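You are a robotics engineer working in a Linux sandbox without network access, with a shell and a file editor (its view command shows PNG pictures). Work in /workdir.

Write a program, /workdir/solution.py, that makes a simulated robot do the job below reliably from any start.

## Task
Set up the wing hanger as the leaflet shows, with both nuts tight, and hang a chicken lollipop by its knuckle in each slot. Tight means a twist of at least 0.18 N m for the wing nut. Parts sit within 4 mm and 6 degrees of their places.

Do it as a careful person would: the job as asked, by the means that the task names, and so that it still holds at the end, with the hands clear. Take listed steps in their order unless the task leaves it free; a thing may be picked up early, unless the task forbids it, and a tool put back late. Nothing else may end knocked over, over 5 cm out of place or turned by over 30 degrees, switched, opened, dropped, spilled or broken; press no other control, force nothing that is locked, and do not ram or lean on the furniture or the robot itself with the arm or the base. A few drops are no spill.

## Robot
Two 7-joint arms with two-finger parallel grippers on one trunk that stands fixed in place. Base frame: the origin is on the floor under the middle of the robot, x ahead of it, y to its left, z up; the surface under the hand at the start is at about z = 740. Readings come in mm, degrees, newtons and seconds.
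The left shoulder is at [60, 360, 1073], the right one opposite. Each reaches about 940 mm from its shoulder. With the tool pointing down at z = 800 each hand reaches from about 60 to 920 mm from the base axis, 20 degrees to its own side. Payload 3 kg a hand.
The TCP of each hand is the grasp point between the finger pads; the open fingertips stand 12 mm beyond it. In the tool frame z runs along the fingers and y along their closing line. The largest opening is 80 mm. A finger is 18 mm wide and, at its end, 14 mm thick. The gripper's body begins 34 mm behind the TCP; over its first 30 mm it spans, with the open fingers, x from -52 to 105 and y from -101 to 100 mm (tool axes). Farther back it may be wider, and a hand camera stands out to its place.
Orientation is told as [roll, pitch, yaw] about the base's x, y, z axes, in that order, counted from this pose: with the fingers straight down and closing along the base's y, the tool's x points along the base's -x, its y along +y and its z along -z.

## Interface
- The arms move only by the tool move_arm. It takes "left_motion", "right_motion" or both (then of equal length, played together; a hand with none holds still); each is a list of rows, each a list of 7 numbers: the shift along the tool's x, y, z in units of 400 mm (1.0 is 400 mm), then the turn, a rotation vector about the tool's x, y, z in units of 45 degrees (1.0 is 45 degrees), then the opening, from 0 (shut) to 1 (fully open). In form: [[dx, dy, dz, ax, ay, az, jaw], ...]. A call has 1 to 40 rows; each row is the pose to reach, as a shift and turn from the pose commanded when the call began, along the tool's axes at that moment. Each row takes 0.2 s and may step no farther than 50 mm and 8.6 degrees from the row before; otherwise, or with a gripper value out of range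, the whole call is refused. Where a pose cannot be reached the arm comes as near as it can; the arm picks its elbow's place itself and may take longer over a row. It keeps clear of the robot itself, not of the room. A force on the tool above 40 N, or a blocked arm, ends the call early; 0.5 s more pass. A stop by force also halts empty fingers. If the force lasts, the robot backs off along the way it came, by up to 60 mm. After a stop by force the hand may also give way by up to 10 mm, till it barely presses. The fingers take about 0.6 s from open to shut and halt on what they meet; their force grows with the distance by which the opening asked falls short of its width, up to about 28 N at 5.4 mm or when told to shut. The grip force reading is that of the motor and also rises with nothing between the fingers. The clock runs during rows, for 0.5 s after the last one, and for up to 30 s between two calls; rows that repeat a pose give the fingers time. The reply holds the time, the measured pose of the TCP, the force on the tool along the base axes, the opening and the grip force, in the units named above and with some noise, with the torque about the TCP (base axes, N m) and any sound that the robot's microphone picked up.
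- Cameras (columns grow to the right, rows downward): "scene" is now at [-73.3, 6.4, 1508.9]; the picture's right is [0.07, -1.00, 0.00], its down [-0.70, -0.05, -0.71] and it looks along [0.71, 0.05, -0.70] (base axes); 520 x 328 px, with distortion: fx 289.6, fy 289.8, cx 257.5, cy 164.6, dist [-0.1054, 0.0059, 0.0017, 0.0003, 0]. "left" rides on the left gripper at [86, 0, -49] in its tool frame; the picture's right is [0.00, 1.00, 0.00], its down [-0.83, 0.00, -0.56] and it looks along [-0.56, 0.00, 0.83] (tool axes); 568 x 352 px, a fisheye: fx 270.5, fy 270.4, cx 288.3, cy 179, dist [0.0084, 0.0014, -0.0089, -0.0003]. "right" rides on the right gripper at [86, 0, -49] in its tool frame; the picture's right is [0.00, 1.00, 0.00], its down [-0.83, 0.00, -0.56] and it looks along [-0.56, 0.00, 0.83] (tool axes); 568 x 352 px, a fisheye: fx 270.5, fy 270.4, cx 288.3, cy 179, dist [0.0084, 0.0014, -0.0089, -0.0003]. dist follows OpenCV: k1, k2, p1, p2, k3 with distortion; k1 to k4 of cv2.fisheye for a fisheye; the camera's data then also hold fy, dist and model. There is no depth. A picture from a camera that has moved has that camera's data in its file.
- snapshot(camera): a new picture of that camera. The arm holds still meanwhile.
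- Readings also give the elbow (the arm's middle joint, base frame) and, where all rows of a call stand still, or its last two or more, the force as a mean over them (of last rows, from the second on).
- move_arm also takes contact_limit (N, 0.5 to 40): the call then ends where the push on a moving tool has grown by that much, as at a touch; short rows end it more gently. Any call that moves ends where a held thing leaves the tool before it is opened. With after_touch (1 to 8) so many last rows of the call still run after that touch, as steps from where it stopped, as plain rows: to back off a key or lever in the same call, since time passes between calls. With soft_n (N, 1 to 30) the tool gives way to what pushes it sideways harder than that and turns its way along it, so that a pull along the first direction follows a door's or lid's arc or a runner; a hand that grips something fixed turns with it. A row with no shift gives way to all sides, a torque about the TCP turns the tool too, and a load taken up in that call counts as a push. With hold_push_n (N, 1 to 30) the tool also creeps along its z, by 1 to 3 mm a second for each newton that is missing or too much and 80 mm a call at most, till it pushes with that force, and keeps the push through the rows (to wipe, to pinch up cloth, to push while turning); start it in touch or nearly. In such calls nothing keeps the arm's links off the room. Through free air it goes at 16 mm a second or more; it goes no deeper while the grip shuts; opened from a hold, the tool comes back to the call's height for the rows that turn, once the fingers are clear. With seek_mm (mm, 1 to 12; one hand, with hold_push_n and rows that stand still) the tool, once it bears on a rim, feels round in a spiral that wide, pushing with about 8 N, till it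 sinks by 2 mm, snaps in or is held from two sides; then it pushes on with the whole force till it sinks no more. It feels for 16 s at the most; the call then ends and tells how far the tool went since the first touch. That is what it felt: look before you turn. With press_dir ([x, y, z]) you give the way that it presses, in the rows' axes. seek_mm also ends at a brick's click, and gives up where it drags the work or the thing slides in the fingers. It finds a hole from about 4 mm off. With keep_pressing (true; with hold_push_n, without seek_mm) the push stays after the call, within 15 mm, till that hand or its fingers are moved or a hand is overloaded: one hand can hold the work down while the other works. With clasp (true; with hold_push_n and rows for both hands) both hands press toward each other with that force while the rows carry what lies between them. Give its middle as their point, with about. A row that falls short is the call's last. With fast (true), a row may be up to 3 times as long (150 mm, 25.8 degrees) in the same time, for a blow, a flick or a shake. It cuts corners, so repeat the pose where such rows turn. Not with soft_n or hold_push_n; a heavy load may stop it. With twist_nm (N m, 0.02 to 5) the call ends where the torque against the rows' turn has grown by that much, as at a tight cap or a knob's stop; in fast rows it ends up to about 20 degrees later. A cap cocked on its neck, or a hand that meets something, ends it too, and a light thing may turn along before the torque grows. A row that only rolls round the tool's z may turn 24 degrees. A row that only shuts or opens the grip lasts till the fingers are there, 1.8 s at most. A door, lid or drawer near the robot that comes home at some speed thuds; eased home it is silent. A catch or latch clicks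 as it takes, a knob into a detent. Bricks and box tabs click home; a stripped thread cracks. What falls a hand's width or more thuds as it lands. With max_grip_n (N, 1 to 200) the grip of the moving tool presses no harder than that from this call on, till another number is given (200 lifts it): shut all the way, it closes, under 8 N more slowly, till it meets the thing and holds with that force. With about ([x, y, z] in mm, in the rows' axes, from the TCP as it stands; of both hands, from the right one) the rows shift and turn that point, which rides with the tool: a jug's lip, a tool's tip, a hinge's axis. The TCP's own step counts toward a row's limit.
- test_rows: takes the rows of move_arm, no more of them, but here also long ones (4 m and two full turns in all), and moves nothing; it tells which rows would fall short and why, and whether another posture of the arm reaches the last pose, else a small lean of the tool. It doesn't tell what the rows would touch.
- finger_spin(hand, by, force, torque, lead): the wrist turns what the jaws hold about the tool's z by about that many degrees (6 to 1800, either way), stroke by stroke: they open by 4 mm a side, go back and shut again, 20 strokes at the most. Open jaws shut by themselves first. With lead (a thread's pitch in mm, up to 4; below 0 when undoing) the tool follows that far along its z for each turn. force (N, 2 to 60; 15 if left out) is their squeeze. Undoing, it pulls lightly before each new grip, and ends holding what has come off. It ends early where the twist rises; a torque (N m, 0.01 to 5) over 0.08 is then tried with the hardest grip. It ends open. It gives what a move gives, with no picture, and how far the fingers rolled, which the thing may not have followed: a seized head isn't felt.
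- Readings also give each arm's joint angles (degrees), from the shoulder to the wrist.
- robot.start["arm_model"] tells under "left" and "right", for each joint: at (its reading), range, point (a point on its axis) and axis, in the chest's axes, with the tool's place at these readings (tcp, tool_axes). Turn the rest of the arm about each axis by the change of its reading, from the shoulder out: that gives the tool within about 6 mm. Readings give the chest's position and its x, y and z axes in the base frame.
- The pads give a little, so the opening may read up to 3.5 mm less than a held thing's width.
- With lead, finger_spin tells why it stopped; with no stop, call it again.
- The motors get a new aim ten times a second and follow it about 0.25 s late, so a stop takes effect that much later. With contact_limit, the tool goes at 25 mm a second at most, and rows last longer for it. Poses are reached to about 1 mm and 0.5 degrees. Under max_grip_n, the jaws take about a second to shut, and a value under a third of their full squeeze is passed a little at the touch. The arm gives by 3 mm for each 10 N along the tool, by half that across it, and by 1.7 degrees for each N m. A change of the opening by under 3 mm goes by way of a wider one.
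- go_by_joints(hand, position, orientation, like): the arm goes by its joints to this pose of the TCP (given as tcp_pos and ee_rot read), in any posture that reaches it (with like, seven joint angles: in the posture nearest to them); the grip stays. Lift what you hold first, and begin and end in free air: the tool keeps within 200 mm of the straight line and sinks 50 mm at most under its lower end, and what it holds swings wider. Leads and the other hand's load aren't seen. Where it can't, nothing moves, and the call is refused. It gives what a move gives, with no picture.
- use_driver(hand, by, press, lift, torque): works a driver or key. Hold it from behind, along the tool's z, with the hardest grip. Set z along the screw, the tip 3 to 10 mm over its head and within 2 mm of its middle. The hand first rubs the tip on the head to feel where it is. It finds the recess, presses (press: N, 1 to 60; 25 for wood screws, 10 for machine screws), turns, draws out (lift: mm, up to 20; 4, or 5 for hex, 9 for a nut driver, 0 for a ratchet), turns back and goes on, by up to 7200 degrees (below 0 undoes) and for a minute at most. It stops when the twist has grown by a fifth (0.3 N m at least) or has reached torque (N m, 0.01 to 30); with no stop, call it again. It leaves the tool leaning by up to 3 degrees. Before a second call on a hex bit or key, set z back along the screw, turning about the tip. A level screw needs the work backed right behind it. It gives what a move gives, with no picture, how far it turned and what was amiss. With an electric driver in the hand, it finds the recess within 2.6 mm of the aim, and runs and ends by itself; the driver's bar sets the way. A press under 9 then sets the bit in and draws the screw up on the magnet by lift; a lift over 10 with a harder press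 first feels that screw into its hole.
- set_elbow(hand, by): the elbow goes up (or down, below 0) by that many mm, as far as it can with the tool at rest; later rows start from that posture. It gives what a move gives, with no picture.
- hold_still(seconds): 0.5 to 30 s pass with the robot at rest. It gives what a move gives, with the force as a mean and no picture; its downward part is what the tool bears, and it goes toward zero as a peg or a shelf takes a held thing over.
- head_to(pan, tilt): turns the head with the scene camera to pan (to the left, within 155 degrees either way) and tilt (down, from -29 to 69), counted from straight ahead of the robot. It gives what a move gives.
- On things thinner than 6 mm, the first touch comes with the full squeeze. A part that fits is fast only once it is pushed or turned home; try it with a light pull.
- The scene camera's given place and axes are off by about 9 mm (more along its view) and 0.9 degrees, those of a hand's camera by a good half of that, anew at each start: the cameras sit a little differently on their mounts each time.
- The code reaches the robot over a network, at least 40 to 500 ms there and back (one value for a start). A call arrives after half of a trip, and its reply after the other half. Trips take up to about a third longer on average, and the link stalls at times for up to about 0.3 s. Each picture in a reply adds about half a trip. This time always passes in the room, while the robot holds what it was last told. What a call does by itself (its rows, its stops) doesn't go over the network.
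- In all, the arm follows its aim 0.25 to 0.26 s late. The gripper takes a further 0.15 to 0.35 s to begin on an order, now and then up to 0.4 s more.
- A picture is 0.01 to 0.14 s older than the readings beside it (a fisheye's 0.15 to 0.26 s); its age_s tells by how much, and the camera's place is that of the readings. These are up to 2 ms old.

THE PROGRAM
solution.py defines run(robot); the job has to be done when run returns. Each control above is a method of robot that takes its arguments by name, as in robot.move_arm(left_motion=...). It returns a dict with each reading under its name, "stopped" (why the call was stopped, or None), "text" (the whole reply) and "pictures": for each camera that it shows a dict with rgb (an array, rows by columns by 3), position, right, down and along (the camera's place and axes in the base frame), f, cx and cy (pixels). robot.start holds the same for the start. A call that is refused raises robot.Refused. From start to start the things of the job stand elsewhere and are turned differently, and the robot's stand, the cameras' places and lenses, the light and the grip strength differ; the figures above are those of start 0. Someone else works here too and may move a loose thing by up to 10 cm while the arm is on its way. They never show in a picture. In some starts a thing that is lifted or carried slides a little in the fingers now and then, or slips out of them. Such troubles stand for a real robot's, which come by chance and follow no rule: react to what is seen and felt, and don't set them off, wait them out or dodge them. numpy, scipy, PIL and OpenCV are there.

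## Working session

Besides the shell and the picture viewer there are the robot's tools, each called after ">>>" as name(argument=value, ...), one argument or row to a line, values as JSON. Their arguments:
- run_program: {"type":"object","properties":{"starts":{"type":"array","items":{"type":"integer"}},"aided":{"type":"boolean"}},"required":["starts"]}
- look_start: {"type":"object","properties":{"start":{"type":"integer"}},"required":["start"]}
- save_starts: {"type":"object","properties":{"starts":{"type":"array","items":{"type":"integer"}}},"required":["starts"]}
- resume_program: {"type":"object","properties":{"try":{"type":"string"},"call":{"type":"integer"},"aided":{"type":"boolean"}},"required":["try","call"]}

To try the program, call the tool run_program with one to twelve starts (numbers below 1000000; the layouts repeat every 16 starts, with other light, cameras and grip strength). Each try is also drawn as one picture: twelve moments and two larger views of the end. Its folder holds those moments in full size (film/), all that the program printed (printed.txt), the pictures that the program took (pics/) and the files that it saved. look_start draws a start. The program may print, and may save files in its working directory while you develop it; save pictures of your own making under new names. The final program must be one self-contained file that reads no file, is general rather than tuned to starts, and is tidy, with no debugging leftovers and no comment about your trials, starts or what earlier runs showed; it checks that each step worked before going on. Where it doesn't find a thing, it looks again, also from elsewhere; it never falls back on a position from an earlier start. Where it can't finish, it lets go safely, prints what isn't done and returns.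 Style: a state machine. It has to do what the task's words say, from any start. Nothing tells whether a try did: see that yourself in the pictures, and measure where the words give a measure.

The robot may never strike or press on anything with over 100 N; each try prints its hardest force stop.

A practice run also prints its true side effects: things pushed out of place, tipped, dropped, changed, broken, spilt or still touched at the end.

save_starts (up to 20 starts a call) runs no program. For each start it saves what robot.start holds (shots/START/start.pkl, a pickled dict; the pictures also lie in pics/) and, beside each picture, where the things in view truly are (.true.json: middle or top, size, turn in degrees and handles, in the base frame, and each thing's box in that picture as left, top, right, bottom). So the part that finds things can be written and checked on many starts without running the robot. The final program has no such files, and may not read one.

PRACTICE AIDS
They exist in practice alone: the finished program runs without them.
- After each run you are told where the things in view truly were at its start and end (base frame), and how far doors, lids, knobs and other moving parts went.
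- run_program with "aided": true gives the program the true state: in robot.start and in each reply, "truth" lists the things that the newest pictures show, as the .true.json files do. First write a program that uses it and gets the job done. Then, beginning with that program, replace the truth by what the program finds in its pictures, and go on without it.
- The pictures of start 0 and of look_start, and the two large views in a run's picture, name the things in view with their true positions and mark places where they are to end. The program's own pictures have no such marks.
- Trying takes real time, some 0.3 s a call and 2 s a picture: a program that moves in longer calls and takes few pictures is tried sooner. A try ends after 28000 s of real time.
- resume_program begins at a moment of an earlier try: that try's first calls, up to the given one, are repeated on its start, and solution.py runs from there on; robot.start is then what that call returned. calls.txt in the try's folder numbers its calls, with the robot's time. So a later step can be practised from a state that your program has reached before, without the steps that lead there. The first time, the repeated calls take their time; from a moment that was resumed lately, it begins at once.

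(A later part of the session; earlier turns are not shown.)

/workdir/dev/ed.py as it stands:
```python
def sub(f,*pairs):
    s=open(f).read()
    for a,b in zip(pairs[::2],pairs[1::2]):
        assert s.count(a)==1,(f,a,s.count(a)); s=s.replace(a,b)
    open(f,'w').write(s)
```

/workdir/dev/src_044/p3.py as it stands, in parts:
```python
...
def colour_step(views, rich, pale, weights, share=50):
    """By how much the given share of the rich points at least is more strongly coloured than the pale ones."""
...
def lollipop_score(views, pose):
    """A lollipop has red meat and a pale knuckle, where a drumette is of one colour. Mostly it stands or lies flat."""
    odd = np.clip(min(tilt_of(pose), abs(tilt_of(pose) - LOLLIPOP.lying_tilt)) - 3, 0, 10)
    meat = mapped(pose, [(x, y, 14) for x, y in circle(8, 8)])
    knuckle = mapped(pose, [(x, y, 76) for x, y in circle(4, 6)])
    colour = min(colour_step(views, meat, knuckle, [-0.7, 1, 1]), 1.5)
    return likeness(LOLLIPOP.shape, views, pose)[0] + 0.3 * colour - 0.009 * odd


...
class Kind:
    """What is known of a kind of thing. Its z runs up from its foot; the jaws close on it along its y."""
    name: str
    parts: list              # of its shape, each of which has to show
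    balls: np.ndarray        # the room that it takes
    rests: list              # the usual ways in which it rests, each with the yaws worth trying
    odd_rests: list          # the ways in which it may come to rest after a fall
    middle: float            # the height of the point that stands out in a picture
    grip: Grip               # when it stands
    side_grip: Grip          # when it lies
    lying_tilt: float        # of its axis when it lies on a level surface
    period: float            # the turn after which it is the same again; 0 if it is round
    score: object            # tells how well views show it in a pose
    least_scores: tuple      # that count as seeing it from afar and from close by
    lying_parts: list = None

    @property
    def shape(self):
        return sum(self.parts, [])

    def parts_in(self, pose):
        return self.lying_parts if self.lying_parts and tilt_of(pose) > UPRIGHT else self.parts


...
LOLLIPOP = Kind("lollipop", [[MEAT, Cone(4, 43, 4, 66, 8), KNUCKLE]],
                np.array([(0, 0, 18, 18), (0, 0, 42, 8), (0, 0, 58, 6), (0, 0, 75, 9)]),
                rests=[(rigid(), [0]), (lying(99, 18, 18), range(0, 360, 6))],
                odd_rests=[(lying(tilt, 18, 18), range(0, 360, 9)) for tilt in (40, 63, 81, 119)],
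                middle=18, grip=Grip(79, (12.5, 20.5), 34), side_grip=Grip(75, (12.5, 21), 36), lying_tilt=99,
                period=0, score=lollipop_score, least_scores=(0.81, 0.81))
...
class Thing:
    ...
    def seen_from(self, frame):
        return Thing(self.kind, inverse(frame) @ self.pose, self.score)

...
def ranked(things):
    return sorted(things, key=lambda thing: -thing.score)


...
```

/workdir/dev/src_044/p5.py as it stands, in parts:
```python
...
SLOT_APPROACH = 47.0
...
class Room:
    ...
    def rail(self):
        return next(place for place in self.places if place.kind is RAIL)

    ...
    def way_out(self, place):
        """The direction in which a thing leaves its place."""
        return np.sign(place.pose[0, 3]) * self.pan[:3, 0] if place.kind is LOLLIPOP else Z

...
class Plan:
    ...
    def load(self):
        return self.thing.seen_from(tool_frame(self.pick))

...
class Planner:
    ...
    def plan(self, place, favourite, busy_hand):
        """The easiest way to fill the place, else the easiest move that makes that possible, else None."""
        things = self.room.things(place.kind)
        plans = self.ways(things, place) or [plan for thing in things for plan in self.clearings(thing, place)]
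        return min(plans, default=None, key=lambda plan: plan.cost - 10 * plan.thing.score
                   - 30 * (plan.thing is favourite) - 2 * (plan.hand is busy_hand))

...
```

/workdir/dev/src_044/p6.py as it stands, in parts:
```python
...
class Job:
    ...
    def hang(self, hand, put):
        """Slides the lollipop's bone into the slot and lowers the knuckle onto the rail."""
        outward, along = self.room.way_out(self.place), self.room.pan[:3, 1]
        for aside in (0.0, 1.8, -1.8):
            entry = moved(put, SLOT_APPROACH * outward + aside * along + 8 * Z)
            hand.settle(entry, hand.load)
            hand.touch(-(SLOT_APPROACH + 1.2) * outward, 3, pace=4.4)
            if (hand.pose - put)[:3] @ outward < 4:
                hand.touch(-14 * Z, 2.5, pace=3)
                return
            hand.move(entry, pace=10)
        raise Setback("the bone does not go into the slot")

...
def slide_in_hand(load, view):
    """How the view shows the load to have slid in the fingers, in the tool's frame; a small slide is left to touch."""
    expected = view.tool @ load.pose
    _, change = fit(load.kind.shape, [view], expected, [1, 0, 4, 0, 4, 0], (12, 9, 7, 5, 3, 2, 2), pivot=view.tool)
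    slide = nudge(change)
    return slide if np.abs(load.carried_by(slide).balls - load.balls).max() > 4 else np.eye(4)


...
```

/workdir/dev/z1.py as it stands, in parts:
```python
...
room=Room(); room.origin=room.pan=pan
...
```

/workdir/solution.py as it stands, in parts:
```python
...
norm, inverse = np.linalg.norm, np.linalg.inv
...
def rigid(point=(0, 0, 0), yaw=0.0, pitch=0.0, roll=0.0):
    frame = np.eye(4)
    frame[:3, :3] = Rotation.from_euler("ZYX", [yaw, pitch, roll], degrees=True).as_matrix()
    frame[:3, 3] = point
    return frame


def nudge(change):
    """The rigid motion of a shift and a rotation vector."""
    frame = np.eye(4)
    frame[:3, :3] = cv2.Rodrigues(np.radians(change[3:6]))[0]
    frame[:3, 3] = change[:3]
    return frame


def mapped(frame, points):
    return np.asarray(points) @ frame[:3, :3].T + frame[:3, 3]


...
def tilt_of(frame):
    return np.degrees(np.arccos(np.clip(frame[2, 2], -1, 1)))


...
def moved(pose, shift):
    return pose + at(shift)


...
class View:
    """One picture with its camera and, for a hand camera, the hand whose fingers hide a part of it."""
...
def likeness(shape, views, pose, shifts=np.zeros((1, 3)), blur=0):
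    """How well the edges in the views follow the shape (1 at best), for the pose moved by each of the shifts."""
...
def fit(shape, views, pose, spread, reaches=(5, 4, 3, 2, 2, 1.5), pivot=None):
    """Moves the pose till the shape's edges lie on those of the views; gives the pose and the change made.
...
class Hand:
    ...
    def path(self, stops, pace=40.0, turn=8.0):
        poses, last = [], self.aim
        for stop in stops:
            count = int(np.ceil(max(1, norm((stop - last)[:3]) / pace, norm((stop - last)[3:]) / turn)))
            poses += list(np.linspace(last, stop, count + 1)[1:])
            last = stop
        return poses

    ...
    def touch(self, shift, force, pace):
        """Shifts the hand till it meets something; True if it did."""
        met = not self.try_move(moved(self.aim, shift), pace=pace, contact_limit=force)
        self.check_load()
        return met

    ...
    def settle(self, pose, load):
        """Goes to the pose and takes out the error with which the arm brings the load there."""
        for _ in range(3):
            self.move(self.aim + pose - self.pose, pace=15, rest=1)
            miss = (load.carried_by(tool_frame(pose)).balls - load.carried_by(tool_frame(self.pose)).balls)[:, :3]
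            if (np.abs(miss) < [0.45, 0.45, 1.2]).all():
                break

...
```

View /workdir/v/z6.png

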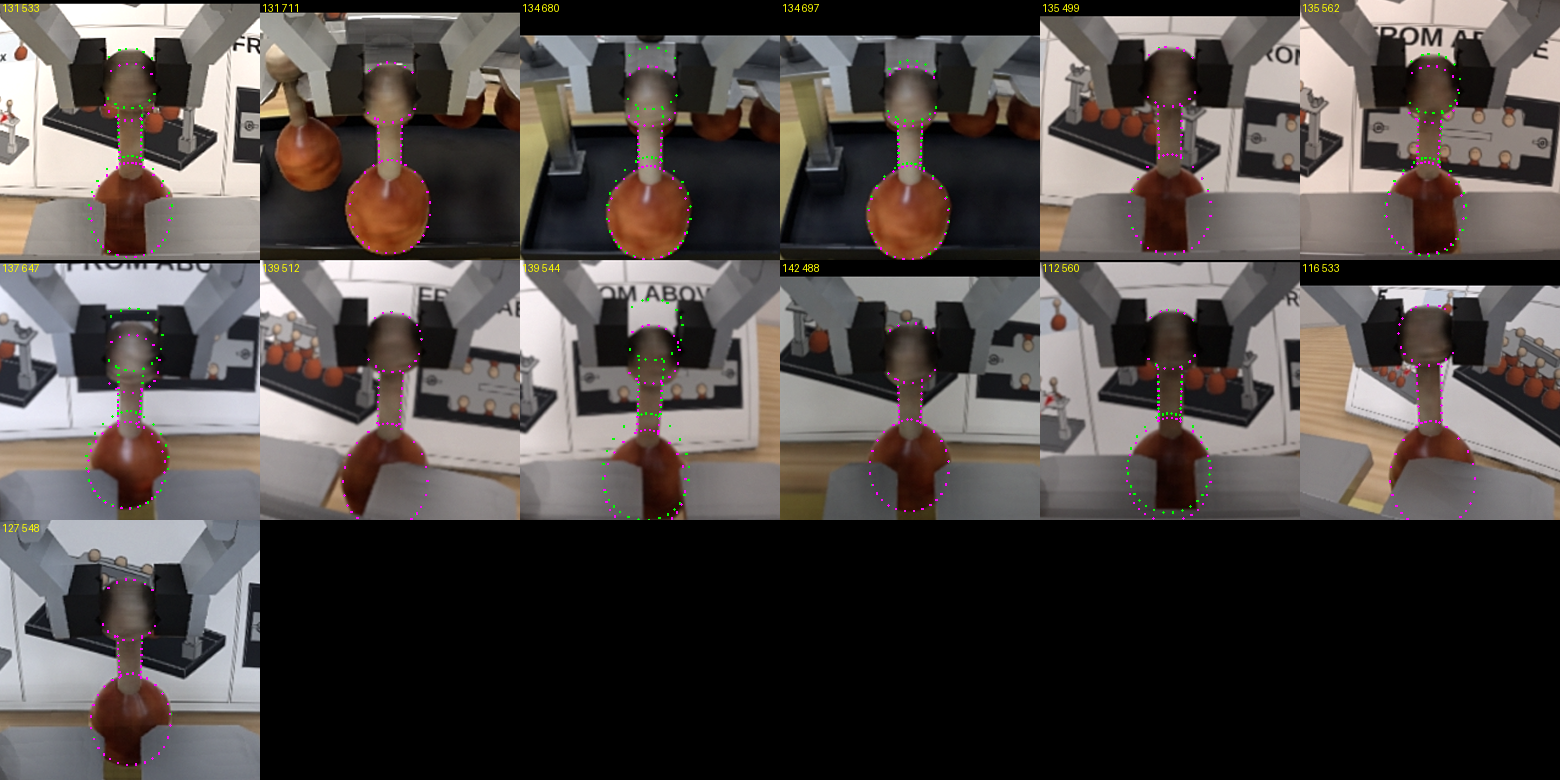

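```bash
cd /workdir; python3 - <<'E'
import sys; sys.path.insert(0,'dev')
from ed import sub
sub('src/p3.py','''    """A lollipop has red meat and a pale knuckle, where a drumette is of one colour. Mostly it stands or lies flat."""''',
'''    """A lollipop has red meat on a pale bone, where a drumette is of one colour. Mostly it stands or lies flat."""''',
'''    colour = min(colour_step(views, meat, knuckle, [-0.7, 1, 1]), 1.5)
''','''    bone = mapped(pose, np.linspace(50 * Z, 62 * Z, 4))
    pale_knuckle, pale_bone = (colour_step(views, meat, points, [-0.7, 1, 1]) for points in (knuckle, bone))
    red_not_yellow = colour_step(views, meat, knuckle, [0, 4, -2])
    colour = min(pale_knuckle, pale_bone + 0.45, red_not_yellow + 0.2, 1.5)
''','''    @property
    def direction(self):''','''    @property
    def doubtful(self):
        return self.score < 1.08 * self.kind.least_scores[0]

    @property
    def direction(self):''')
sub('src/p5.py','''plan.cost - 10 * plan.thing.score
''','''plan.cost - 10 * plan.thing.score + 20 * plan.thing.doubtful
''')
sub('src/p6.py','''        """Slides the lollipop's bone into the slot and lowers the knuckle onto the rail."""
        outward, along = self.room.way_out(self.place), self.room.pan[:3, 1]
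        for aside in (0.0, 1.8, -1.8):
            entry = moved(put, SLOT_APPROACH * outward + aside * along + 8 * Z)
            hand.settle(entry, hand.load)
            hand.touch(-(SLOT_APPROACH + 1.2) * outward, 3, pace=4.4)
            if (hand.pose - put)[:3] @ outward < 4:
                hand.touch(-14 * Z, 2.5, pace=3)
''','''        """Slides the lollipop's bone to the end of the slot and lowers the knuckle onto the rail."""
        outward, along = self.room.way_out(self.place), self.room.pan[:3, 1]
        approach = np.clip((hand.aim - put)[:3] @ outward + 4, 6, SLOT_APPROACH)
        for aside, rise in ((0, 9), (0, 15), (1.8, 12), (-1.8, 12)):
            entry = moved(put, approach * outward + aside * along + rise * Z)
            hand.settle(entry, hand.load)
            hand.touch(-(approach + 1.2) * outward, 3, pace=4.4)
            if (hand.pose - put)[:3] @ outward < 4:
                hand.touch(-(rise + 6) * Z, 2.5, pace=3)
''','''    expected = view.tool @ load.pose
    _, change = fit(load.kind.shape, [view], expected, [1, 0, 4, 0, 4, 0], (12, 9, 7, 5, 3, 2, 2), pivot=view.tool)
    slide = nudge(change)
    return''','''    shape, guesses = load.kind.shape, []
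    for sunk in (0, 5) if load.kind is LOLLIPOP else (0,):
        guess = view.tool @ rigid(sunk * Z) @ load.pose
        pose, _ = fit(shape, [view], guess, [1, 0, 4, 0, 4, 0], (12, 9, 7, 5, 3, 2, 2), pivot=view.tool)
        guesses.append(Thing(load.kind, pose, likeness(shape, [view], pose)[0] - 0.012 * sunk))
    slide = ranked(guesses)[0].seen_from(view.tool).pose @ inverse(load.pose)
    return''')
E
python3 build.py; python3 dev/z1.py; cat > dev/z7.py <<'E'
import sys; sys.path[:0]=['/workdir/dev']
from una import *
R=pickle.load(open('/workdir/dev/z3.pkl','rb')); H=[h for r in R for h in r[1]]
for run_,n,p in H:
    v=View(p,p['mount'],p['pose'],17); load=Thing(LOLLIPOP,rigid(p['pose'][:3]-79*Z)).seen_from(v.tool)
    s=slide_in_hand(load,v)
    if not np.allclose(s,np.eye(4)): print(run_,n,s[:3,3],round(tilt_of(s),1))
E
python3 dev/z7.py; python3 build.py /workdir/solution.py; awk 'length>120' solution.py; python3 -m pyflakes solution.py 2>&1 | head; cp solution.py dev/final_045.py; rm -rf dev/src_045; cp -r src dev/src_045; bash dev/mockall.sh 2>&1 | tail -22
```

```text
775 [ 639. -470.  758.] 98 1.11 {'all': 0.66, 'meat': 0.52, 'bone': 0.69, 'kn': 0.54, 'ck': 1.64, 'cb': 1.63, 'rk': 0.85, 'yk': 0.5}
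831 [ 640. -469.  756.] 98 1.03 {'all': 0.58, 'meat': 0.62, 'bone': 0.61, 'kn': 0.28, 'ck': 1.8, 'cb': 1.84, 'rk': 0.94, 'yk': 0.45}
131 711 [ 0.2 -0.   4.6] 0.5
134 680 [0.4 0.  6.4] 1.0
134 697 [0.4 0.  6.4] 1.2
137 647 [-0.   0.   4.5] 0.2
139 544 [ 0.4 -0.   7.2] 1.5
142 488 [ 0.3 -0.   4.7] 0.5
112 560 [-0.1  0.   1.9] 5.0
116 533 [0.5 0.  0.1] 3.8
python3.13: No module named pyflakes
10 0 [580.  60.] 987s 528 calls 119 pics cpu 15 Rl~lay(47,0>90,0) Ll~stand(-89,-22>90,77)    
     elbow 134 (394, 320, 363, '[ 485.  375. 1040.    0.    0.    0.]') wall-elbow 266 limit (2, 'l', 4, 215) gbj 40 [(20, 2, 915), (56, 1, 1040)]
12 0 [580.  10.] 997s 534 calls 119 pics cpu 14 Rl~lay(-68,0>0,0) Rl~stand(0,-22>-90,77)    
     elbow 154 (397, 371, 53, '[ 485.  375. 1040.    0.    0.   -0.]') wall-elbow 213 limit (-5, 'l', 4, 220) gbj 44 [(484, 2, 890), (19, 1, 915)]
14 0 [680.  10.] 1054s 561 calls 122 pics cpu 19 Rn~stand(179,-14>-90,58) Rl~lay(18,-12>105,-11) Ll~stand(-90,-22>90,77)  ['REACH right [411. 184. 868.  30.  26.   0.] 0 -45', 'REACH right [428. 210. 868.  28.  26.   0.] 0 -47'] 2 
     elbow 162 (390, 369, 552, '[ 485.  375. 1040.    0.    0.    0.]') wall-elbow 220 limit (6, 'r', 4, 212) gbj 35 [(17, 2, 915), (35, 2, 915)]
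1 0 [580.  10.] 911s 488 calls 113 pics cpu 13     
     elbow 111 (397, 371, 52, '[ 485.  375. 1040.    0.    0.   -0.]') wall-elbow 213 limit (-1, 'l', 4, 132) gbj 35 [(19, 1, 915), (37, 1, 915)]
3 0 [730.  10.] 903s 484 calls 113 pics cpu 12   ['HIT right [756. -13. 866.   0. -12.  -0.] 0', 'HIT right [756. -13. 866.   0. -12.  -0.] 0', 'HIT right [756. -13. 866.   0. -12.  -0.] 0'] 3 
     elbow 125 (390, 369, 129, '[ 485.  375. 1040.    0.    0.    0.]') wall-elbow 220 limit (8, 'l', 4, 6) gbj 21 [(18, 2, 915), (36, 2, 915)]
5 0 [580.  60.] 988s 530 calls 119 pics cpu 17 Rl~lay(98,0>0,0) Rl~stand(0,-22>-90,77)    
     elbow 118 (389, 319, 54, '[ 485.  375. 1040.    0.    0.   -0.]') wall-elbow 271 limit (7, 'r', 4, 452) gbj 38 [(19, 2, 915), (371, 2, 937)]
7 0 [730.  10.] 926s 498 calls 116 pics cpu 14 Ln~relay(-69,0>0,0)    
     elbow 137 (388, 369, 145, '[ 485.  375. 1040.   -0.    0.    0.]') wall-elbow 222 limit (8, 'l', 4, 5) gbj 17 [(17, 2, 915), (35, 2, 915)]
9 0 [630.  10.] 925s 496 calls 116 pics cpu 17 Ln~stand(-90,-14>90,58)    
     elbow 153 (400, 372, 52, '[ 485.  375. 1040.    0.    0.   -0.]') wall-elbow 210 limit (3, 'l', 4, 129) gbj 24 [(17, 2, 915), (35, 2, 915)]
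11 0 [730.  60.] 928s 501 calls 116 pics cpu 13 Ln~relay(-44,0>0,0)    
     elbow 133 (390, 319, 146, '[ 485.  375. 1040.   -0.    0.    0.]') wall-elbow 270 limit (8, 'l', 4, 6) gbj 21 [(19, 2, 915), (38, 2, 915)]
13 0 [730. -40.] 991s 531 calls 119 pics cpu 22 Rl~lay(70,0>0,0) Rl~stand(0,-22>-90,77)    
     elbow 120 (393, 420, 54, '[ 485.  375. 1040.    0.    0.   -0.]') wall-elbow 167 limit (8, 'l', 4, 5) gbj 28 [(17, 2, 915), (37, 2, 915)]
15 0 [680. 110.] 1019s 547 calls 122 pics cpu 17 Ln~stand(-95,-14>90,58) Rl~lay(26,-24>15,-24) Rl~stand(0,-22>-90,77)    
     elbow 134 (452, 396, 229, '[544. 510. 746. -96. -14.   0.]') wall-elbow 258 limit (8, 'l', 4, 5) gbj 30 [(19, 2, 915), (39, 2, 915)]
```

>>> run_program(
  starts=[144,146,147,148,149,150,152,153,154,157,158,159],
)

```text
start 144: the program ran to its end; ended at 773 s after 358 calls; force stops 0; side effects: none; picture: runs/045_start144/film.png
truly, at the start (base frame, mm): hanger post middle [685.0, 275.0, 808.0], turned -90.0 degrees; hanger post middle [755.0, 275.0, 808.0], turned -90.0 degrees; slotted rail middle [580.0, 100.0, 761.0], turned -90.0 degrees; chicken lollipop middle [603.0, -252.0, 796.0], turned 78.0 degrees; chicken lollipop middle [629.0, -311.0, 792.0], turned 30.0 degrees; chicken lollipop middle [704.0, -250.0, 796.0], turned -90.0 degrees; chicken lollipop middle [735.0, -349.0, 782.0], turned -114.0 degrees; chicken lollipop middle [584.0, -121.0, 792.0], turned -141.0 degrees; chicken lollipop middle [637.0, -180.0, 796.0], turned -90.0 degrees; chicken lollipop middle [704.0, -180.0, 796.0], turned -90.0 degrees; chicken lollipop middle [775.0, -227.0, 796.0], turned -87.0 degrees; wing nut middle [542.0, 283.0, 760.0], turned -149.0 degrees; wing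 nut middle [615.0, 459.0, 747.0], turned 179.0 degrees; yellow prep board middle [670.0, 60.0, 755.0], turned -90.0 degrees; drip pan middle [730.0, 60.0, 766.0], turned -90.0 degrees
truly, at the end (base frame, mm): hanger post middle [730.0, -65.0, 812.0], turned -90.0 degrees; hanger post middle [770.0, 199.0, 773.0], turned -90.0 degrees; slotted rail middle [580.0, 100.0, 761.0], turned -90.0 degrees; chicken lollipop middle [603.0, -252.0, 796.0], turned 78.0 degrees; chicken lollipop middle [629.0, -311.0, 792.0], turned 30.0 degrees; chicken lollipop middle [704.0, -250.0, 796.0], turned -90.0 degrees; chicken lollipop middle [735.0, -349.0, 782.0], turned -114.0 degrees; chicken lollipop middle [584.0, -121.0, 792.0], turned -141.0 degrees; chicken lollipop middle [637.0, -180.0, 796.0], turned -90.0 degrees; chicken lollipop middle [704.0, -180.0, 796.0], turned -90.0 degrees; chicken lollipop middle [775.0, -227.0, 796.0], turned -87.0 degrees; wing nut middle [542.0, 283.0, 760.0], turned -149.0 degrees; wing nut middle [615.0, 459.0, 747.0], turned 179.0 degrees
the left post: the left arm stopped: stopped in row 6 (left hand): the held thing left the tool; the commanded pose is now the measured one
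the left post: it is not in its place
the left post: the post is not where it was seen
the left post: no post is to be found within reach
the left post: no post is to be found within reach
the left post: no post is to be found within reach
Not done: the left post, the rail, the right wing nut, the left wing nut, the lollipop in far slot 1, the lollipop in far slot 2, the lollipop in far slot 3, the lollipop in far slot 4, the lollipop in near slot 1, the lollipop in near slot 2, the lollipop in near slot 3, the lollipop in near slot 4

start 146: the program ran to its end; ended at 1496 s after 803 calls; force stops 0; side effects: none; picture: runs/045_start146/film.png
truly, at the start (base frame, mm): hanger post middle [635.0, 175.0, 808.0], turned -90.0 degrees; hanger post middle [705.0, 175.0, 808.0], turned -90.0 degrees; slotted rail middle [522.0, -42.0, 761.0], turned 86.0 degrees; chicken lollipop middle [501.0, -444.0, 782.0], turned -100.0 degrees; chicken lollipop middle [605.0, -512.0, 754.0], turned -36.0 degrees; chicken lollipop middle [654.0, -350.0, 796.0], turned -90.0 degrees; chicken lollipop middle [902.0, -427.0, 754.0], turned -38.0 degrees; chicken lollipop middle [520.0, -280.0, 796.0], turned -90.0 degrees; chicken lollipop middle [587.0, -280.0, 796.0], turned -90.0 degrees; chicken lollipop middle [648.0, -222.0, 792.0], turned -172.0 degrees; chicken lollipop middle [706.0, -283.0, 796.0], turned 172.0 degrees; wing nut middle [514.0, 159.0, 760.0], turned -160.0 degrees; wing nut middle [461.0, 263.0, 760.0], turned 24.0 degrees; steel dish middle [620.0, -315.0, 756.0], turned -90.0 degrees; yellow prep board middle [620.0, -40.0, 755.0], turned -90.0 degrees; drip pan middle [680.0, -40.0, 766.0], turned -90.0 degrees
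truly, at the end (base frame, mm): hanger post middle [680.0, -164.0, 812.0], turned -93.0 degrees; hanger post middle [681.0, 85.0, 812.0], turned -92.0 degrees; slotted rail middle [680.0, -40.0, 865.0], turned 90.0 degrees; chicken lollipop middle [654.0, 29.0, 832.0], turned -101.0 degrees; chicken lollipop middle [653.0, -63.0, 832.0], turned -93.0 degrees; chicken lollipop middle [707.0, 28.0, 832.0], turned -90.0 degrees; chicken lollipop middle [653.0, -110.0, 832.0], turned 168.0 degrees; chicken lollipop middle [706.0, -18.0, 832.0], turned -90.0 degrees; chicken lollipop middle [706.0, -63.0, 832.0], turned -91.0 degrees; chicken lollipop middle [654.0, -16.0, 832.0], turned 158.0 degrees; chicken lollipop middle [706.0, -109.0, 832.0], turned 107.0 degrees; wing nut middle [680.0, -164.0, 868.0], turned -174.0 degrees; wing nut middle [681.0, 85.0, 868.0], turned -47.0 degrees; steel dish middle [620.0, -315.0, 756.0], turned -90.0 degrees
the lollipop in near slot 3: the right arm stopped: stopped in row 5 (right hand): the held thing left the tool; the commanded pose is now the measured one
The hanger is set up and every slot holds a lollipop.

start 147: the program ran to its end; ended at 1047 s after 636 calls; force stops 0; side effects: none; picture: runs/045_start147/film.png
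truly, at the start (base frame, mm): hanger post middle [685.0, 225.0, 808.0], turned -90.0 degrees; hanger post middle [755.0, 225.0, 808.0], turned -90.0 degrees; slotted rail middle [580.0, 50.0, 761.0], turned -90.0 degrees; chicken lollipop middle [574.0, -362.0, 792.0], turned -45.0 degrees; chicken lollipop middle [637.0, -300.0, 796.0], turned -90.0 degrees; chicken lollipop middle [715.0, -358.0, 792.0], turned -137.0 degrees; chicken lollipop middle [787.0, -360.0, 792.0], turned -78.0 degrees; chicken lollipop middle [570.0, -230.0, 796.0], turned -90.0 degrees; chicken lollipop middle [599.0, -156.0, 792.0], turned 171.0 degrees; chicken lollipop middle [684.0, -220.0, 796.0], turned 149.0 degrees; chicken lollipop middle [760.0, -272.0, 796.0], turned 150.0 degrees; wing nut middle [536.0, 263.0, 760.0], turned 1.0 degrees; wing nut middle [494.0, 287.0, 750.0], turned -83.0 degrees; steel dish middle [670.0, -265.0, 756.0], turned -90.0 degrees; yellow prep board middle [670.0, 10.0, 755.0], turned -90.0 degrees; drip pan middle [730.0, 10.0, 766.0], turned -90.0 degrees
truly, at the end (base frame, mm): hanger post middle [730.0, -114.0, 812.0], turned -93.0 degrees; hanger post middle [730.0, 135.0, 812.0], turned -93.0 degrees; slotted rail middle [730.0, 10.0, 865.0], turned -90.0 degrees; chicken lollipop middle [704.0, -13.0, 832.0], turned -45.0 degrees; chicken lollipop middle [756.0, -59.0, 832.0], turned -91.0 degrees; chicken lollipop middle [704.0, 34.0, 832.0], turned -138.0 degrees; chicken lollipop middle [704.0, -59.0, 832.0], turned -79.0 degrees; chicken lollipop middle [757.0, 34.0, 832.0], turned -45.0 degrees; chicken lollipop middle [757.0, 80.0, 832.0], turned 140.0 degrees; chicken lollipop middle [705.0, 80.0, 832.0], turned 118.0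 degrees; chicken lollipop middle [757.0, -12.0, 832.0], turned 149.0 degrees; wing nut middle [730.0, -114.0, 868.0], turned 7.0 degrees; wing nut middle [730.0, 135.0, 868.0], turned -43.0 degrees; steel dish middle [670.0, -265.0, 756.0], turned -90.0 degrees
The hanger is set up and every slot holds a lollipop.

start 148: the program ran to its end; ended at 1063 s after 708 calls; force stops 0; side effects: none; picture: runs/045_start148/film.png
truly, at the start (base frame, mm): hanger post middle [685.0, 125.0, 808.0], turned -90.0 degrees; hanger post middle [755.0, 125.0, 808.0], turned -90.0 degrees; slotted rail middle [580.0, -50.0, 761.0], turned -90.0 degrees; chicken lollipop middle [575.0, -389.0, 796.0], turned 99.0 degrees; chicken lollipop middle [599.0, -555.0, 754.0], turned -5.0 degrees; chicken lollipop middle [716.0, -401.0, 796.0], turned 0.0 degrees; chicken lollipop middle [771.0, -400.0, 796.0], turned -90.0 degrees; chicken lollipop middle [490.0, -309.0, 782.0], turned 28.0 degrees; chicken lollipop middle [637.0, -330.0, 796.0], turned -90.0 degrees; chicken lollipop middle [704.0, -330.0, 796.0], turned -90.0 degrees; chicken lollipop middle [771.0, -330.0, 796.0], turned -90.0 degrees; wing nut middle [538.0, 131.0, 760.0], turned -66.0 degrees; wing nut middle [583.0, 172.0, 760.0], turned 144.0 degrees; yellow prep board middle [670.0, -90.0, 755.0], turned -90.0 degrees; drip pan middle [730.0, -90.0, 766.0], turned -90.0 degrees
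truly, at the end (base frame, mm): hanger post middle [730.0, -215.0, 812.0], turned -92.0 degrees; hanger post middle [730.0, 35.0, 812.0], turned -93.0 degrees; slotted rail middle [730.0, -89.0, 865.0], turned -90.0 degrees; chicken lollipop middle [704.0, -20.0, 832.0], turned 100.0 degrees; chicken lollipop middle [704.0, -157.0, 832.0], turned -167.0 degrees; chicken lollipop middle [756.0, -112.0, 832.0], turned 15.0 degrees; chicken lollipop middle [756.0, -65.0, 832.0], turned -105.0 degrees; chicken lollipop middle [704.0, -66.0, 832.0], turned 28.0 degrees; chicken lollipop middle [756.0, -20.0, 832.0], turned -90.0 degrees; chicken lollipop middle [757.0, -158.0, 832.0], turned -135.0 degrees; chicken lollipop middle [704.0, -112.0, 832.0], turned -15.0 degrees; wing nut middle [730.0, 35.0, 868.0], turned -50.0 degrees; wing nut middle [730.0, -215.0, 868.0], turned 180.0 degrees; steel dish middle [670.0, -365.0, 756.0], turned -90.0 degrees
The hanger is set up and every slot holds a lollipop.

start 149: the program ran to its end; ended at 1051 s after 710 calls; force stops 0; side effects: none; picture: runs/045_start149/film.png
truly, at the start (base frame, mm): hanger post middle [535.0, 275.0, 808.0], turned -90.0 degrees; hanger post middle [605.0, 275.0, 808.0], turned -90.0 degrees; slotted rail middle [393.0, 52.0, 761.0], turned -109.0 degrees; chicken lollipop middle [421.0, -402.0, 754.0], turned 9.0 degrees; chicken lollipop middle [539.0, -345.0, 782.0], turned -106.0 degrees; chicken lollipop middle [581.0, -239.0, 796.0], turned 27.0 degrees; chicken lollipop middle [597.0, -311.0, 792.0], turned -63.0 degrees; chicken lollipop middle [407.0, -165.0, 796.0], turned -107.0 degrees; chicken lollipop middle [487.0, -180.0, 796.0], turned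 -90.0 degrees; chicken lollipop middle [554.0, -180.0, 796.0], turned -90.0 degrees; chicken lollipop middle [621.0, -180.0, 796.0], turned -90.0 degrees; wing nut middle [468.0, 302.0, 760.0], turned 73.0 degrees; wing nut middle [465.0, 392.0, 760.0], turned -55.0 degrees; steel dish middle [520.0, -215.0, 756.0], turned -90.0 degrees; brown drumette middle [670.0, -388.0, 758.0], turned -176.0 degrees; yellow drumette middle [670.0, -449.0, 759.0], turned -2.0 degrees
truly, at the end (base frame, mm): hanger post middle [581.0, -65.0, 812.0], turned -93.0 degrees; hanger post middle [582.0, 186.0, 812.0], turned -93.0 degrees; slotted rail middle [581.0, 61.0, 865.0], turned -90.0 degrees; chicken lollipop middle [554.0, -7.0, 832.0], turned 146.0 degrees; chicken lollipop middle [555.0, 39.0, 832.0], turned -106.0 degrees; chicken lollipop middle [553.0, 130.0, 832.0], turned 27.0 degrees; chicken lollipop middle [553.0, 83.0, 832.0], turned -69.0 degrees; chicken lollipop middle [608.0, 83.0, 832.0], turned -108.0 degrees; chicken lollipop middle [608.0, 130.0, 832.0], turned -91.0 degrees; chicken lollipop middle [607.0, -7.0, 832.0], turned 0.0 degrees; chicken lollipop middle [607.0, 38.0, 832.0], turned -30.0 degrees; wing nut middle [581.0, -65.0, 868.0], turned -61.0 degrees; wing nut middle [583.0, 186.0, 868.0], turned -39.0 degrees; steel dish middle [520.0, -215.0, 756.0], turned -90.0 degrees; yellow drumette middle [670.0, -449.0, 759.0], turned -2.0 degrees; brown drumette middle [670.0, -388.0, 758.0], turned -176.0 degrees
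The hanger is set up and every slot holds a lollipop.

start 150: the program ran to its end; ended at 1068 s after 713 calls; force stops 0; side effects: none; picture: runs/045_start150/film.png
truly, at the start (base frame, mm): hanger post middle [635.0, 175.0, 808.0], turned -90.0 degrees; hanger post middle [705.0, 175.0, 808.0], turned -90.0 degrees; slotted rail middle [530.0, 0.0, 761.0], turned -90.0 degrees; chicken lollipop middle [441.0, -334.0, 782.0], turned -8.0 degrees; chicken lollipop middle [580.0, -311.0, 796.0], turned 74.0 degrees; chicken lollipop middle [654.0, -350.0, 796.0], turned -90.0 degrees; chicken lollipop middle [721.0, -350.0, 796.0], turned -90.0 degrees; chicken lollipop middle [520.0, -280.0, 796.0], turned -90.0 degrees; chicken lollipop middle [573.0, -221.0, 792.0], turned 109.0 degrees; chicken lollipop middle [628.0, -212.0, 792.0], turned -80.0 degrees; chicken lollipop middle [721.0, -280.0, 796.0], turned -90.0 degrees; wing nut middle [471.0, 222.0, 760.0], turned -20.0 degrees; wing nut middle [469.0, 333.0, 760.0], turned -89.0 degrees; steel dish middle [620.0, -315.0, 756.0], turned -90.0 degrees; brown drumette middle [770.0, -488.0, 758.0], turned -176.0 degrees; yellow prep board middle [620.0, -40.0, 755.0], turned -90.0 degrees
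truly, at the end (base frame, mm): hanger post middle [679.0, -165.0, 812.0], turned -93.0 degrees; hanger post middle [679.0, 85.0, 812.0], turned -93.0 degrees; slotted rail middle [679.0, -40.0, 865.0], turned -90.0 degrees; chicken lollipop middle [653.0, -63.0, 832.0], turned -7.0 degrees; chicken lollipop middle [705.0, -18.0, 832.0], turned 75.0 degrees; chicken lollipop middle [705.0, -110.0, 832.0], turned -90.0 degrees; chicken lollipop middle [705.0, -63.0, 832.0], turned -60.0 degrees; chicken lollipop middle [651.0, 27.0, 832.0], turned -89.0 degrees; chicken lollipop middle [704.0, 28.0, 832.0], turned 95.0 degrees; chicken lollipop middle [653.0, -110.0, 832.0], turned -125.0 degrees; chicken lollipop middle [652.0, -18.0, 832.0], turned -29.0 degrees; wing nut middle [679.0, -165.0, 868.0], turned 11.0 degrees; wing nut middle [679.0, 85.0, 868.0], turned -44.0 degrees; steel dish middle [620.0, -315.0, 756.0], turned -90.0 degrees
The hanger is set up and every slot holds a lollipop.

start 152: the program ran to its end; ended at 1047 s after 658 calls; force stops 0; side effects: none; picture: runs/045_start152/film.png
truly, at the start (base frame, mm): hanger post middle [635.0, 275.0, 808.0], turned -90.0 degrees; hanger post middle [705.0, 275.0, 808.0], turned -90.0 degrees; slotted rail middle [530.0, 100.0, 761.0], turned -90.0 degrees; chicken lollipop middle [440.0, -234.0, 782.0], turned -1.0 degrees; chicken lollipop middle [587.0, -250.0, 796.0], turned -90.0 degrees; chicken lollipop middle [654.0, -250.0, 796.0], turned -90.0 degrees; chicken lollipop middle [734.0, -333.0, 788.0], turned -77.0 degrees; chicken lollipop middle [503.0, -206.0, 796.0], turned -179.0 degrees; chicken lollipop middle [587.0, -120.0, 792.0], turned 101.0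 degrees; chicken lollipop middle [654.0, -180.0, 796.0], turned -90.0 degrees; chicken lollipop middle [721.0, -180.0, 796.0], turned -90.0 degrees; wing nut middle [424.0, 278.0, 750.0], turned 81.0 degrees; wing nut middle [570.0, 381.0, 760.0], turned -168.0 degrees; steel dish middle [620.0, -215.0, 756.0], turned -90.0 degrees; yellow prep board middle [620.0, 60.0, 755.0], turned -90.0 degrees; drip pan middle [680.0, 60.0, 766.0], turned -90.0 degrees
truly, at the end (base frame, mm): hanger post middle [682.0, -65.0, 812.0], turned -93.0 degrees; hanger post middle [680.0, 185.0, 812.0], turned -93.0 degrees; slotted rail middle [681.0, 60.0, 865.0], turned -89.0 degrees; chicken lollipop middle [653.0, 83.0, 832.0], turned 0.0 degrees; chicken lollipop middle [708.0, 36.0, 832.0], turned -90.0 degrees; chicken lollipop middle [654.0, 128.0, 832.0], turned -89.0 degrees; chicken lollipop middle [655.0, -11.0, 832.0], turned -77.0 degrees; chicken lollipop middle [707.0, 82.0, 832.0], turned -178.0 degrees; chicken lollipop middle [707.0, 128.0, 832.0], turned 87.0 degrees; chicken lollipop middle [708.0, -10.0, 832.0], turned -134.0 degrees; chicken lollipop middle [655.0, 36.0, 832.0], turned -14.0 degrees; wing nut middle [682.0, -65.0, 868.0], turned -57.0 degrees; wing nut middle [680.0, 185.0, 868.0], turned 140.0 degrees; steel dish middle [620.0, -215.0, 756.0], turned -90.0 degrees
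the right wing nut: the fingers missed the nut's wings
The hanger is set up and every slot holds a lollipop.

start 153: the program ran to its end; ended at 1017 s after 671 calls; force stops 0; side effects: none; picture: runs/045_start153/film.png
truly, at the start (base frame, mm): hanger post middle [585.0, 225.0, 808.0], turned -90.0 degrees; hanger post middle [655.0, 225.0, 808.0], turned -90.0 degrees; slotted rail middle [447.0, 72.0, 761.0], turned -75.0 degrees; chicken lollipop middle [470.0, -300.0, 796.0], turned -90.0 degrees; chicken lollipop middle [527.0, -303.0, 796.0], turned 35.0 degrees; chicken lollipop middle [604.0, -300.0, 796.0], turned -90.0 degrees; chicken lollipop middle [662.0, -281.0, 796.0], turned 147.0 degrees; chicken lollipop middle [440.0, -170.0, 792.0], turned -23.0 degrees; chicken lollipop middle [522.0, -154.0, 792.0], turned -41.0 degrees; chicken lollipop middle [604.0, -230.0, 796.0], turned -90.0 degrees; chicken lollipop middle [729.0, -248.0, 792.0], turned -108.0 degrees; wing nut middle [395.0, 268.0, 750.0], turned -89.0 degrees; wing nut middle [470.0, 414.0, 747.0], turned 180.0 degrees; steel dish middle [570.0, -265.0, 756.0], turned -90.0 degrees; yellow prep board middle [570.0, 10.0, 755.0], turned -90.0 degrees; drip pan middle [630.0, 10.0, 766.0], turned -90.0 degrees
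truly, at the end (base frame, mm): hanger post middle [630.0, -114.0, 812.0], turned -93.0 degrees; hanger post middle [629.0, 136.0, 812.0], turned -93.0 degrees; slotted rail middle [629.0, 9.0, 865.0], turned -90.0 degrees; chicken lollipop middle [656.0, -13.0, 832.0], turned -90.0 degrees; chicken lollipop middle [604.0, -61.0, 832.0], turned 35.0 degrees; chicken lollipop middle [603.0, -13.0, 832.0], turned -90.0 degrees; chicken lollipop middle [656.0, 33.0, 832.0], turned 147.0 degrees; chicken lollipop middle [603.0, 78.0, 832.0], turned -23.0 degrees; chicken lollipop middle [656.0, 77.0, 832.0], turned -56.0 degrees; chicken lollipop middle [603.0, 31.0, 832.0], turned -135.0 degrees; chicken lollipop middle [656.0, -60.0, 832.0], turned -108.0 degrees; wing nut middle [630.0, -114.0, 868.0], turned -64.0 degrees; wing nut middle [629.0, 136.0, 868.0], turned -44.0 degrees; steel dish middle [570.0, -265.0, 756.0], turned -90.0 degrees
The hanger is set up and every slot holds a lollipop.

start 154: the program ran to its end; ended at 886 s after 399 calls; force stops 0; side effects: none; picture: runs/045_start154/film.png
truly, at the start (base frame, mm): hanger post middle [535.0, 275.0, 808.0], turned -90.0 degrees; hanger post middle [605.0, 275.0, 808.0], turned -90.0 degrees; slotted rail middle [430.0, 100.0, 761.0], turned -90.0 degrees; chicken lollipop middle [412.0, -308.0, 792.0], turned 8.0 degrees; chicken lollipop middle [499.0, -310.0, 792.0], turned 12.0 degrees; chicken lollipop middle [588.0, -398.0, 754.0], turned 137.0 degrees; chicken lollipop middle [621.0, -250.0, 796.0], turned -90.0 degrees; chicken lollipop middle [420.0, -180.0, 796.0], turned -90.0 degrees; chicken lollipop middle [487.0, -180.0, 796.0], turned -90.0 degrees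; chicken lollipop middle [559.0, -222.0, 796.0], turned 87.0 degrees; chicken lollipop middle [621.0, -180.0, 796.0], turned -90.0 degrees; wing nut middle [393.0, 307.0, 760.0], turned -79.0 degrees; wing nut middle [455.0, 339.0, 760.0], turned -159.0 degrees; drip pan middle [580.0, 60.0, 766.0], turned -90.0 degrees; yellow prep board middle [520.0, 60.0, 755.0], turned -90.0 degrees; steel dish middle [520.0, -215.0, 756.0], turned -90.0 degrees
truly, at the end (base frame, mm): hanger post middle [580.0, -65.0, 812.0], turned -90.0 degrees; hanger post middle [610.0, 207.0, 775.0], turned -172.0 degrees; slotted rail middle [430.0, 100.0, 761.0], turned -90.0 degrees; chicken lollipop middle [412.0, -308.0, 792.0], turned 8.0 degrees; chicken lollipop middle [499.0, -310.0, 792.0], turned 12.0 degrees; chicken lollipop middle [588.0, -398.0, 754.0], turned 137.0 degrees; chicken lollipop middle [621.0, -250.0, 796.0], turned -90.0 degrees; chicken lollipop middle [442.0, 399.0, 792.0], turned -8.0 degrees; chicken lollipop middle [487.0, -180.0, 796.0], turned -90.0 degrees; chicken lollipop middle [559.0, -222.0, 796.0], turned 87.0 degrees; chicken lollipop middle [621.0, -180.0, 796.0], turned -90.0 degrees; wing nut middle [393.0, 307.0, 760.0], turned -79.0 degrees; wing nut middle [455.0, 339.0, 760.0], turned -159.0 degrees; steel dish middle [520.0, -215.0, 756.0], turned -90.0 degrees; yellow drumette middle [670.0, -449.0, 759.0], turned -2.0 degrees; brown drumette middle [670.0, -388.0, 758.0], turned -176.0 degrees
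the left post: the post slipped out
the left post: it is not in its place
the left post: no post is to be found within reach
the left post: no post is to be found within reach
the left post: no post is to be found within reach
Not done: the left post, the rail, the right wing nut, the left wing nut, the lollipop in far slot 1, the lollipop in far slot 2, the lollipop in far slot 3, the lollipop in far slot 4, the lollipop in near slot 1, the lollipop in near slot 2, the lollipop in near slot 3, the lollipop in near slot 4

start 157: the program ran to its end; ended at 1178 s after 743 calls; force stops 0; side effects: none; picture: runs/045_start157/film.png
truly, at the start (base frame, mm): hanger post middle [685.0, 175.0, 808.0], turned -90.0 degrees; hanger post middle [755.0, 175.0, 808.0], turned -90.0 degrees; slotted rail middle [580.0, 0.0, 761.0], turned -90.0 degrees; chicken lollipop middle [573.0, -370.0, 796.0], turned 146.0 degrees; chicken lollipop middle [573.0, -520.0, 754.0], turned -20.0 degrees; chicken lollipop middle [677.0, -410.0, 792.0], turned -55.0 degrees; chicken lollipop middle [778.0, -418.0, 792.0], turned -87.0 degrees; chicken lollipop middle [569.0, -280.0, 796.0], turned -90.0 degrees; chicken lollipop middle [636.0, -305.0, 796.0], turned -178.0 degrees; chicken lollipop middle [695.0, -344.0, 796.0], turned 105.0 degrees; chicken lollipop middle [788.0, -298.0, 796.0], turned -111.0 degrees; wing nut middle [559.0, 170.0, 760.0], turned -152.0 degrees; wing nut middle [619.0, 301.0, 760.0], turned 35.0 degrees; yellow prep board middle [670.0, -40.0, 755.0], turned -90.0 degrees; drip pan middle [730.0, -40.0, 766.0], turned -90.0 degrees; steel dish middle [670.0, -315.0, 756.0], turned -90.0 degrees
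truly, at the end (base frame, mm): hanger post middle [732.0, -163.0, 812.0], turned -93.0 degrees; hanger post middle [731.0, 87.0, 812.0], turned -93.0 degrees; slotted rail middle [731.0, -38.0, 865.0], turned -90.0 degrees; chicken lollipop middle [705.0, -14.0, 832.0], turned 144.0 degrees; chicken lollipop middle [705.0, -106.0, 832.0], turned -168.0 degrees; chicken lollipop middle [705.0, 31.0, 832.0], turned -55.0 degrees; chicken lollipop middle [704.0, -62.0, 832.0], turned -82.0 degrees; chicken lollipop middle [757.0, 30.0, 832.0], turned -60.0 degrees; chicken lollipop middle [757.0, -15.0, 832.0], turned -163.0 degrees; chicken lollipop middle [758.0, -108.0, 832.0], turned 91.0 degrees; chicken lollipop middle [757.0, -61.0, 832.0], turned -133.0 degrees; wing nut middle [732.0, -163.0, 868.0], turned -178.0 degrees; wing nut middle [731.0, 87.0, 868.0], turned -43.0 degrees; steel dish middle [670.0, -315.0, 756.0], turned -90.0 degrees
the right post: it does not go into its place
the right post: it does not go into its place
the right post: the hanger has been moved
The hanger is set up and every slot holds a lollipop.

start 158: the program ran to its end; ended at 1339 s after 753 calls; force stops 0; side effects: none; picture: runs/045_start158/film.png
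truly, at the start (base frame, mm): hanger post middle [635.0, 225.0, 808.0], turned -90.0 degrees; hanger post middle [705.0, 225.0, 808.0], turned -90.0 degrees; slotted rail middle [530.0, 50.0, 761.0], turned -90.0 degrees; chicken lollipop middle [503.0, -295.0, 796.0], turned 85.0 degrees; chicken lollipop middle [561.0, -367.0, 792.0], turned -112.0 degrees; chicken lollipop middle [667.0, -394.0, 782.0], turned -155.0 degrees; chicken lollipop middle [749.0, -358.0, 792.0], turned -34.0 degrees; chicken lollipop middle [512.0, -170.0, 792.0], turned -100.0 degrees; chicken lollipop middle [600.0, -272.0, 796.0], turned -178.0 degrees; chicken lollipop middle [654.0, -230.0, 796.0], turned -90.0 degrees; chicken lollipop middle [866.0, -235.0, 754.0], turned 93.0 degrees; wing nut middle [443.0, 223.0, 747.0], turned 89.0 degrees; wing nut middle [461.0, 373.0, 760.0], turned 110.0 degrees; steel dish middle [620.0, -265.0, 756.0], turned -90.0 degrees; yellow prep board middle [620.0, 10.0, 755.0], turned -90.0 degrees; drip pan middle [680.0, 10.0, 766.0], turned -90.0 degrees
truly, at the end (base frame, mm): hanger post middle [680.0, -115.0, 812.0], turned -93.0 degrees; hanger post middle [680.0, 135.0, 812.0], turned -93.0 degrees; slotted rail middle [679.0, 10.0, 865.0], turned -90.0 degrees; chicken lollipop middle [706.0, -13.0, 832.0], turned 85.0 degrees; chicken lollipop middle [653.0, -14.0, 832.0], turned -112.0 degrees; chicken lollipop middle [652.0, 33.0, 832.0], turned -155.0 degrees; chicken lollipop middle [652.0, 79.0, 832.0], turned -34.0 degrees; chicken lollipop middle [706.0, 78.0, 832.0], turned -101.0 degrees; chicken lollipop middle [705.0, -59.0, 832.0], turned -178.0 degrees; chicken lollipop middle [705.0, 32.0, 832.0], turned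 -105.0 degrees; chicken lollipop middle [653.0, -59.0, 832.0], turned 169.0 degrees; wing nut middle [680.0, 135.0, 868.0], turned 138.0 degrees; wing nut middle [680.0, -115.0, 868.0], turned 116.0 degrees; steel dish middle [620.0, -265.0, 756.0], turned -90.0 degrees
The hanger is set up and every slot holds a lollipop.

start 159: the program ran to its end; ended at 1620 s after 1044 calls; force stops 0; side effects: rk chicken5 on the floor; picture: runs/045_start159/film.png
truly, at the start (base frame, mm): hanger post middle [635.0, 325.0, 808.0], turned -90.0 degrees; hanger post middle [705.0, 325.0, 808.0], turned -90.0 degrees; slotted rail middle [534.0, 246.0, 761.0], turned -99.0 degrees; chicken lollipop middle [520.0, -200.0, 796.0], turned -90.0 degrees; chicken lollipop middle [587.0, -200.0, 796.0], turned -90.0 degrees; chicken lollipop middle [654.0, -200.0, 796.0], turned -90.0 degrees; chicken lollipop middle [872.0, -184.0, 754.0], turned -79.0 degrees; chicken lollipop middle [516.0, -110.0, 796.0], turned 95.0 degrees; chicken lollipop middle [618.0, -68.0, 792.0], turned 81.0 degrees; chicken lollipop middle [654.0, -130.0, 796.0], turned -90.0 degrees; chicken lollipop middle [721.0, -130.0, 796.0], turned -90.0 degrees; wing nut middle [488.0, 427.0, 760.0], turned 32.0 degrees; wing nut middle [544.0, 506.0, 747.0], turned 174.0 degrees; yellow prep board middle [620.0, 110.0, 755.0], turned -90.0 degrees; steel dish middle [620.0, -165.0, 756.0], turned -90.0 degrees; drip pan middle [680.0, 110.0, 766.0], turned -90.0 degrees
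truly, at the end (base frame, mm): hanger post middle [675.0, -16.0, 812.0], turned -93.0 degrees; hanger post middle [676.0, 234.0, 812.0], turned 178.0 degrees; slotted rail middle [676.0, 108.0, 865.0], turned 90.0 degrees; chicken lollipop middle [702.0, 39.0, 832.0], turned -90.0 degrees; chicken lollipop middle [702.0, 130.0, 832.0], turned -90.0 degrees; chicken lollipop middle [650.0, 177.0, 832.0], turned -90.0 degrees; chicken lollipop middle [650.0, 85.0, 832.0], turned -104.0 degrees; chicken lollipop middle [702.0, 177.0, 832.0], turned 95.0 degrees; chicken lollipop middle [234.0, 87.0, 35.0], turned -92.0 degrees; chicken lollipop middle [702.0, 86.0, 832.0], turned -143.0 degrees; chicken lollipop middle [650.0, 130.0, 832.0], turned -15.0 degrees; wing nut middle [675.0, -16.0, 868.0], turned -54.0 degrees; wing nut middle [676.0, 234.0, 868.0], turned -34.0 degrees; steel dish middle [620.0, -165.0, 756.0], turned -90.0 degrees
the left post: the post slipped out
the lollipop in near slot 1: the left arm stopped: stopped in row 6 (left hand): the held thing left the tool; the commanded pose is now the measured one
the lollipop in near slot 3: the right arm stopped: stopped in row 7 (right hand): the held thing left the tool; the commanded pose is now the measured one
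the lollipop in near slot 4: no lollipop is to be found within reach
the lollipop in near slot 4: no lollipop is to be found within reach
the lollipop in near slot 4: no lollipop is to be found within reach
Not done: the lollipop in near slot 4
```

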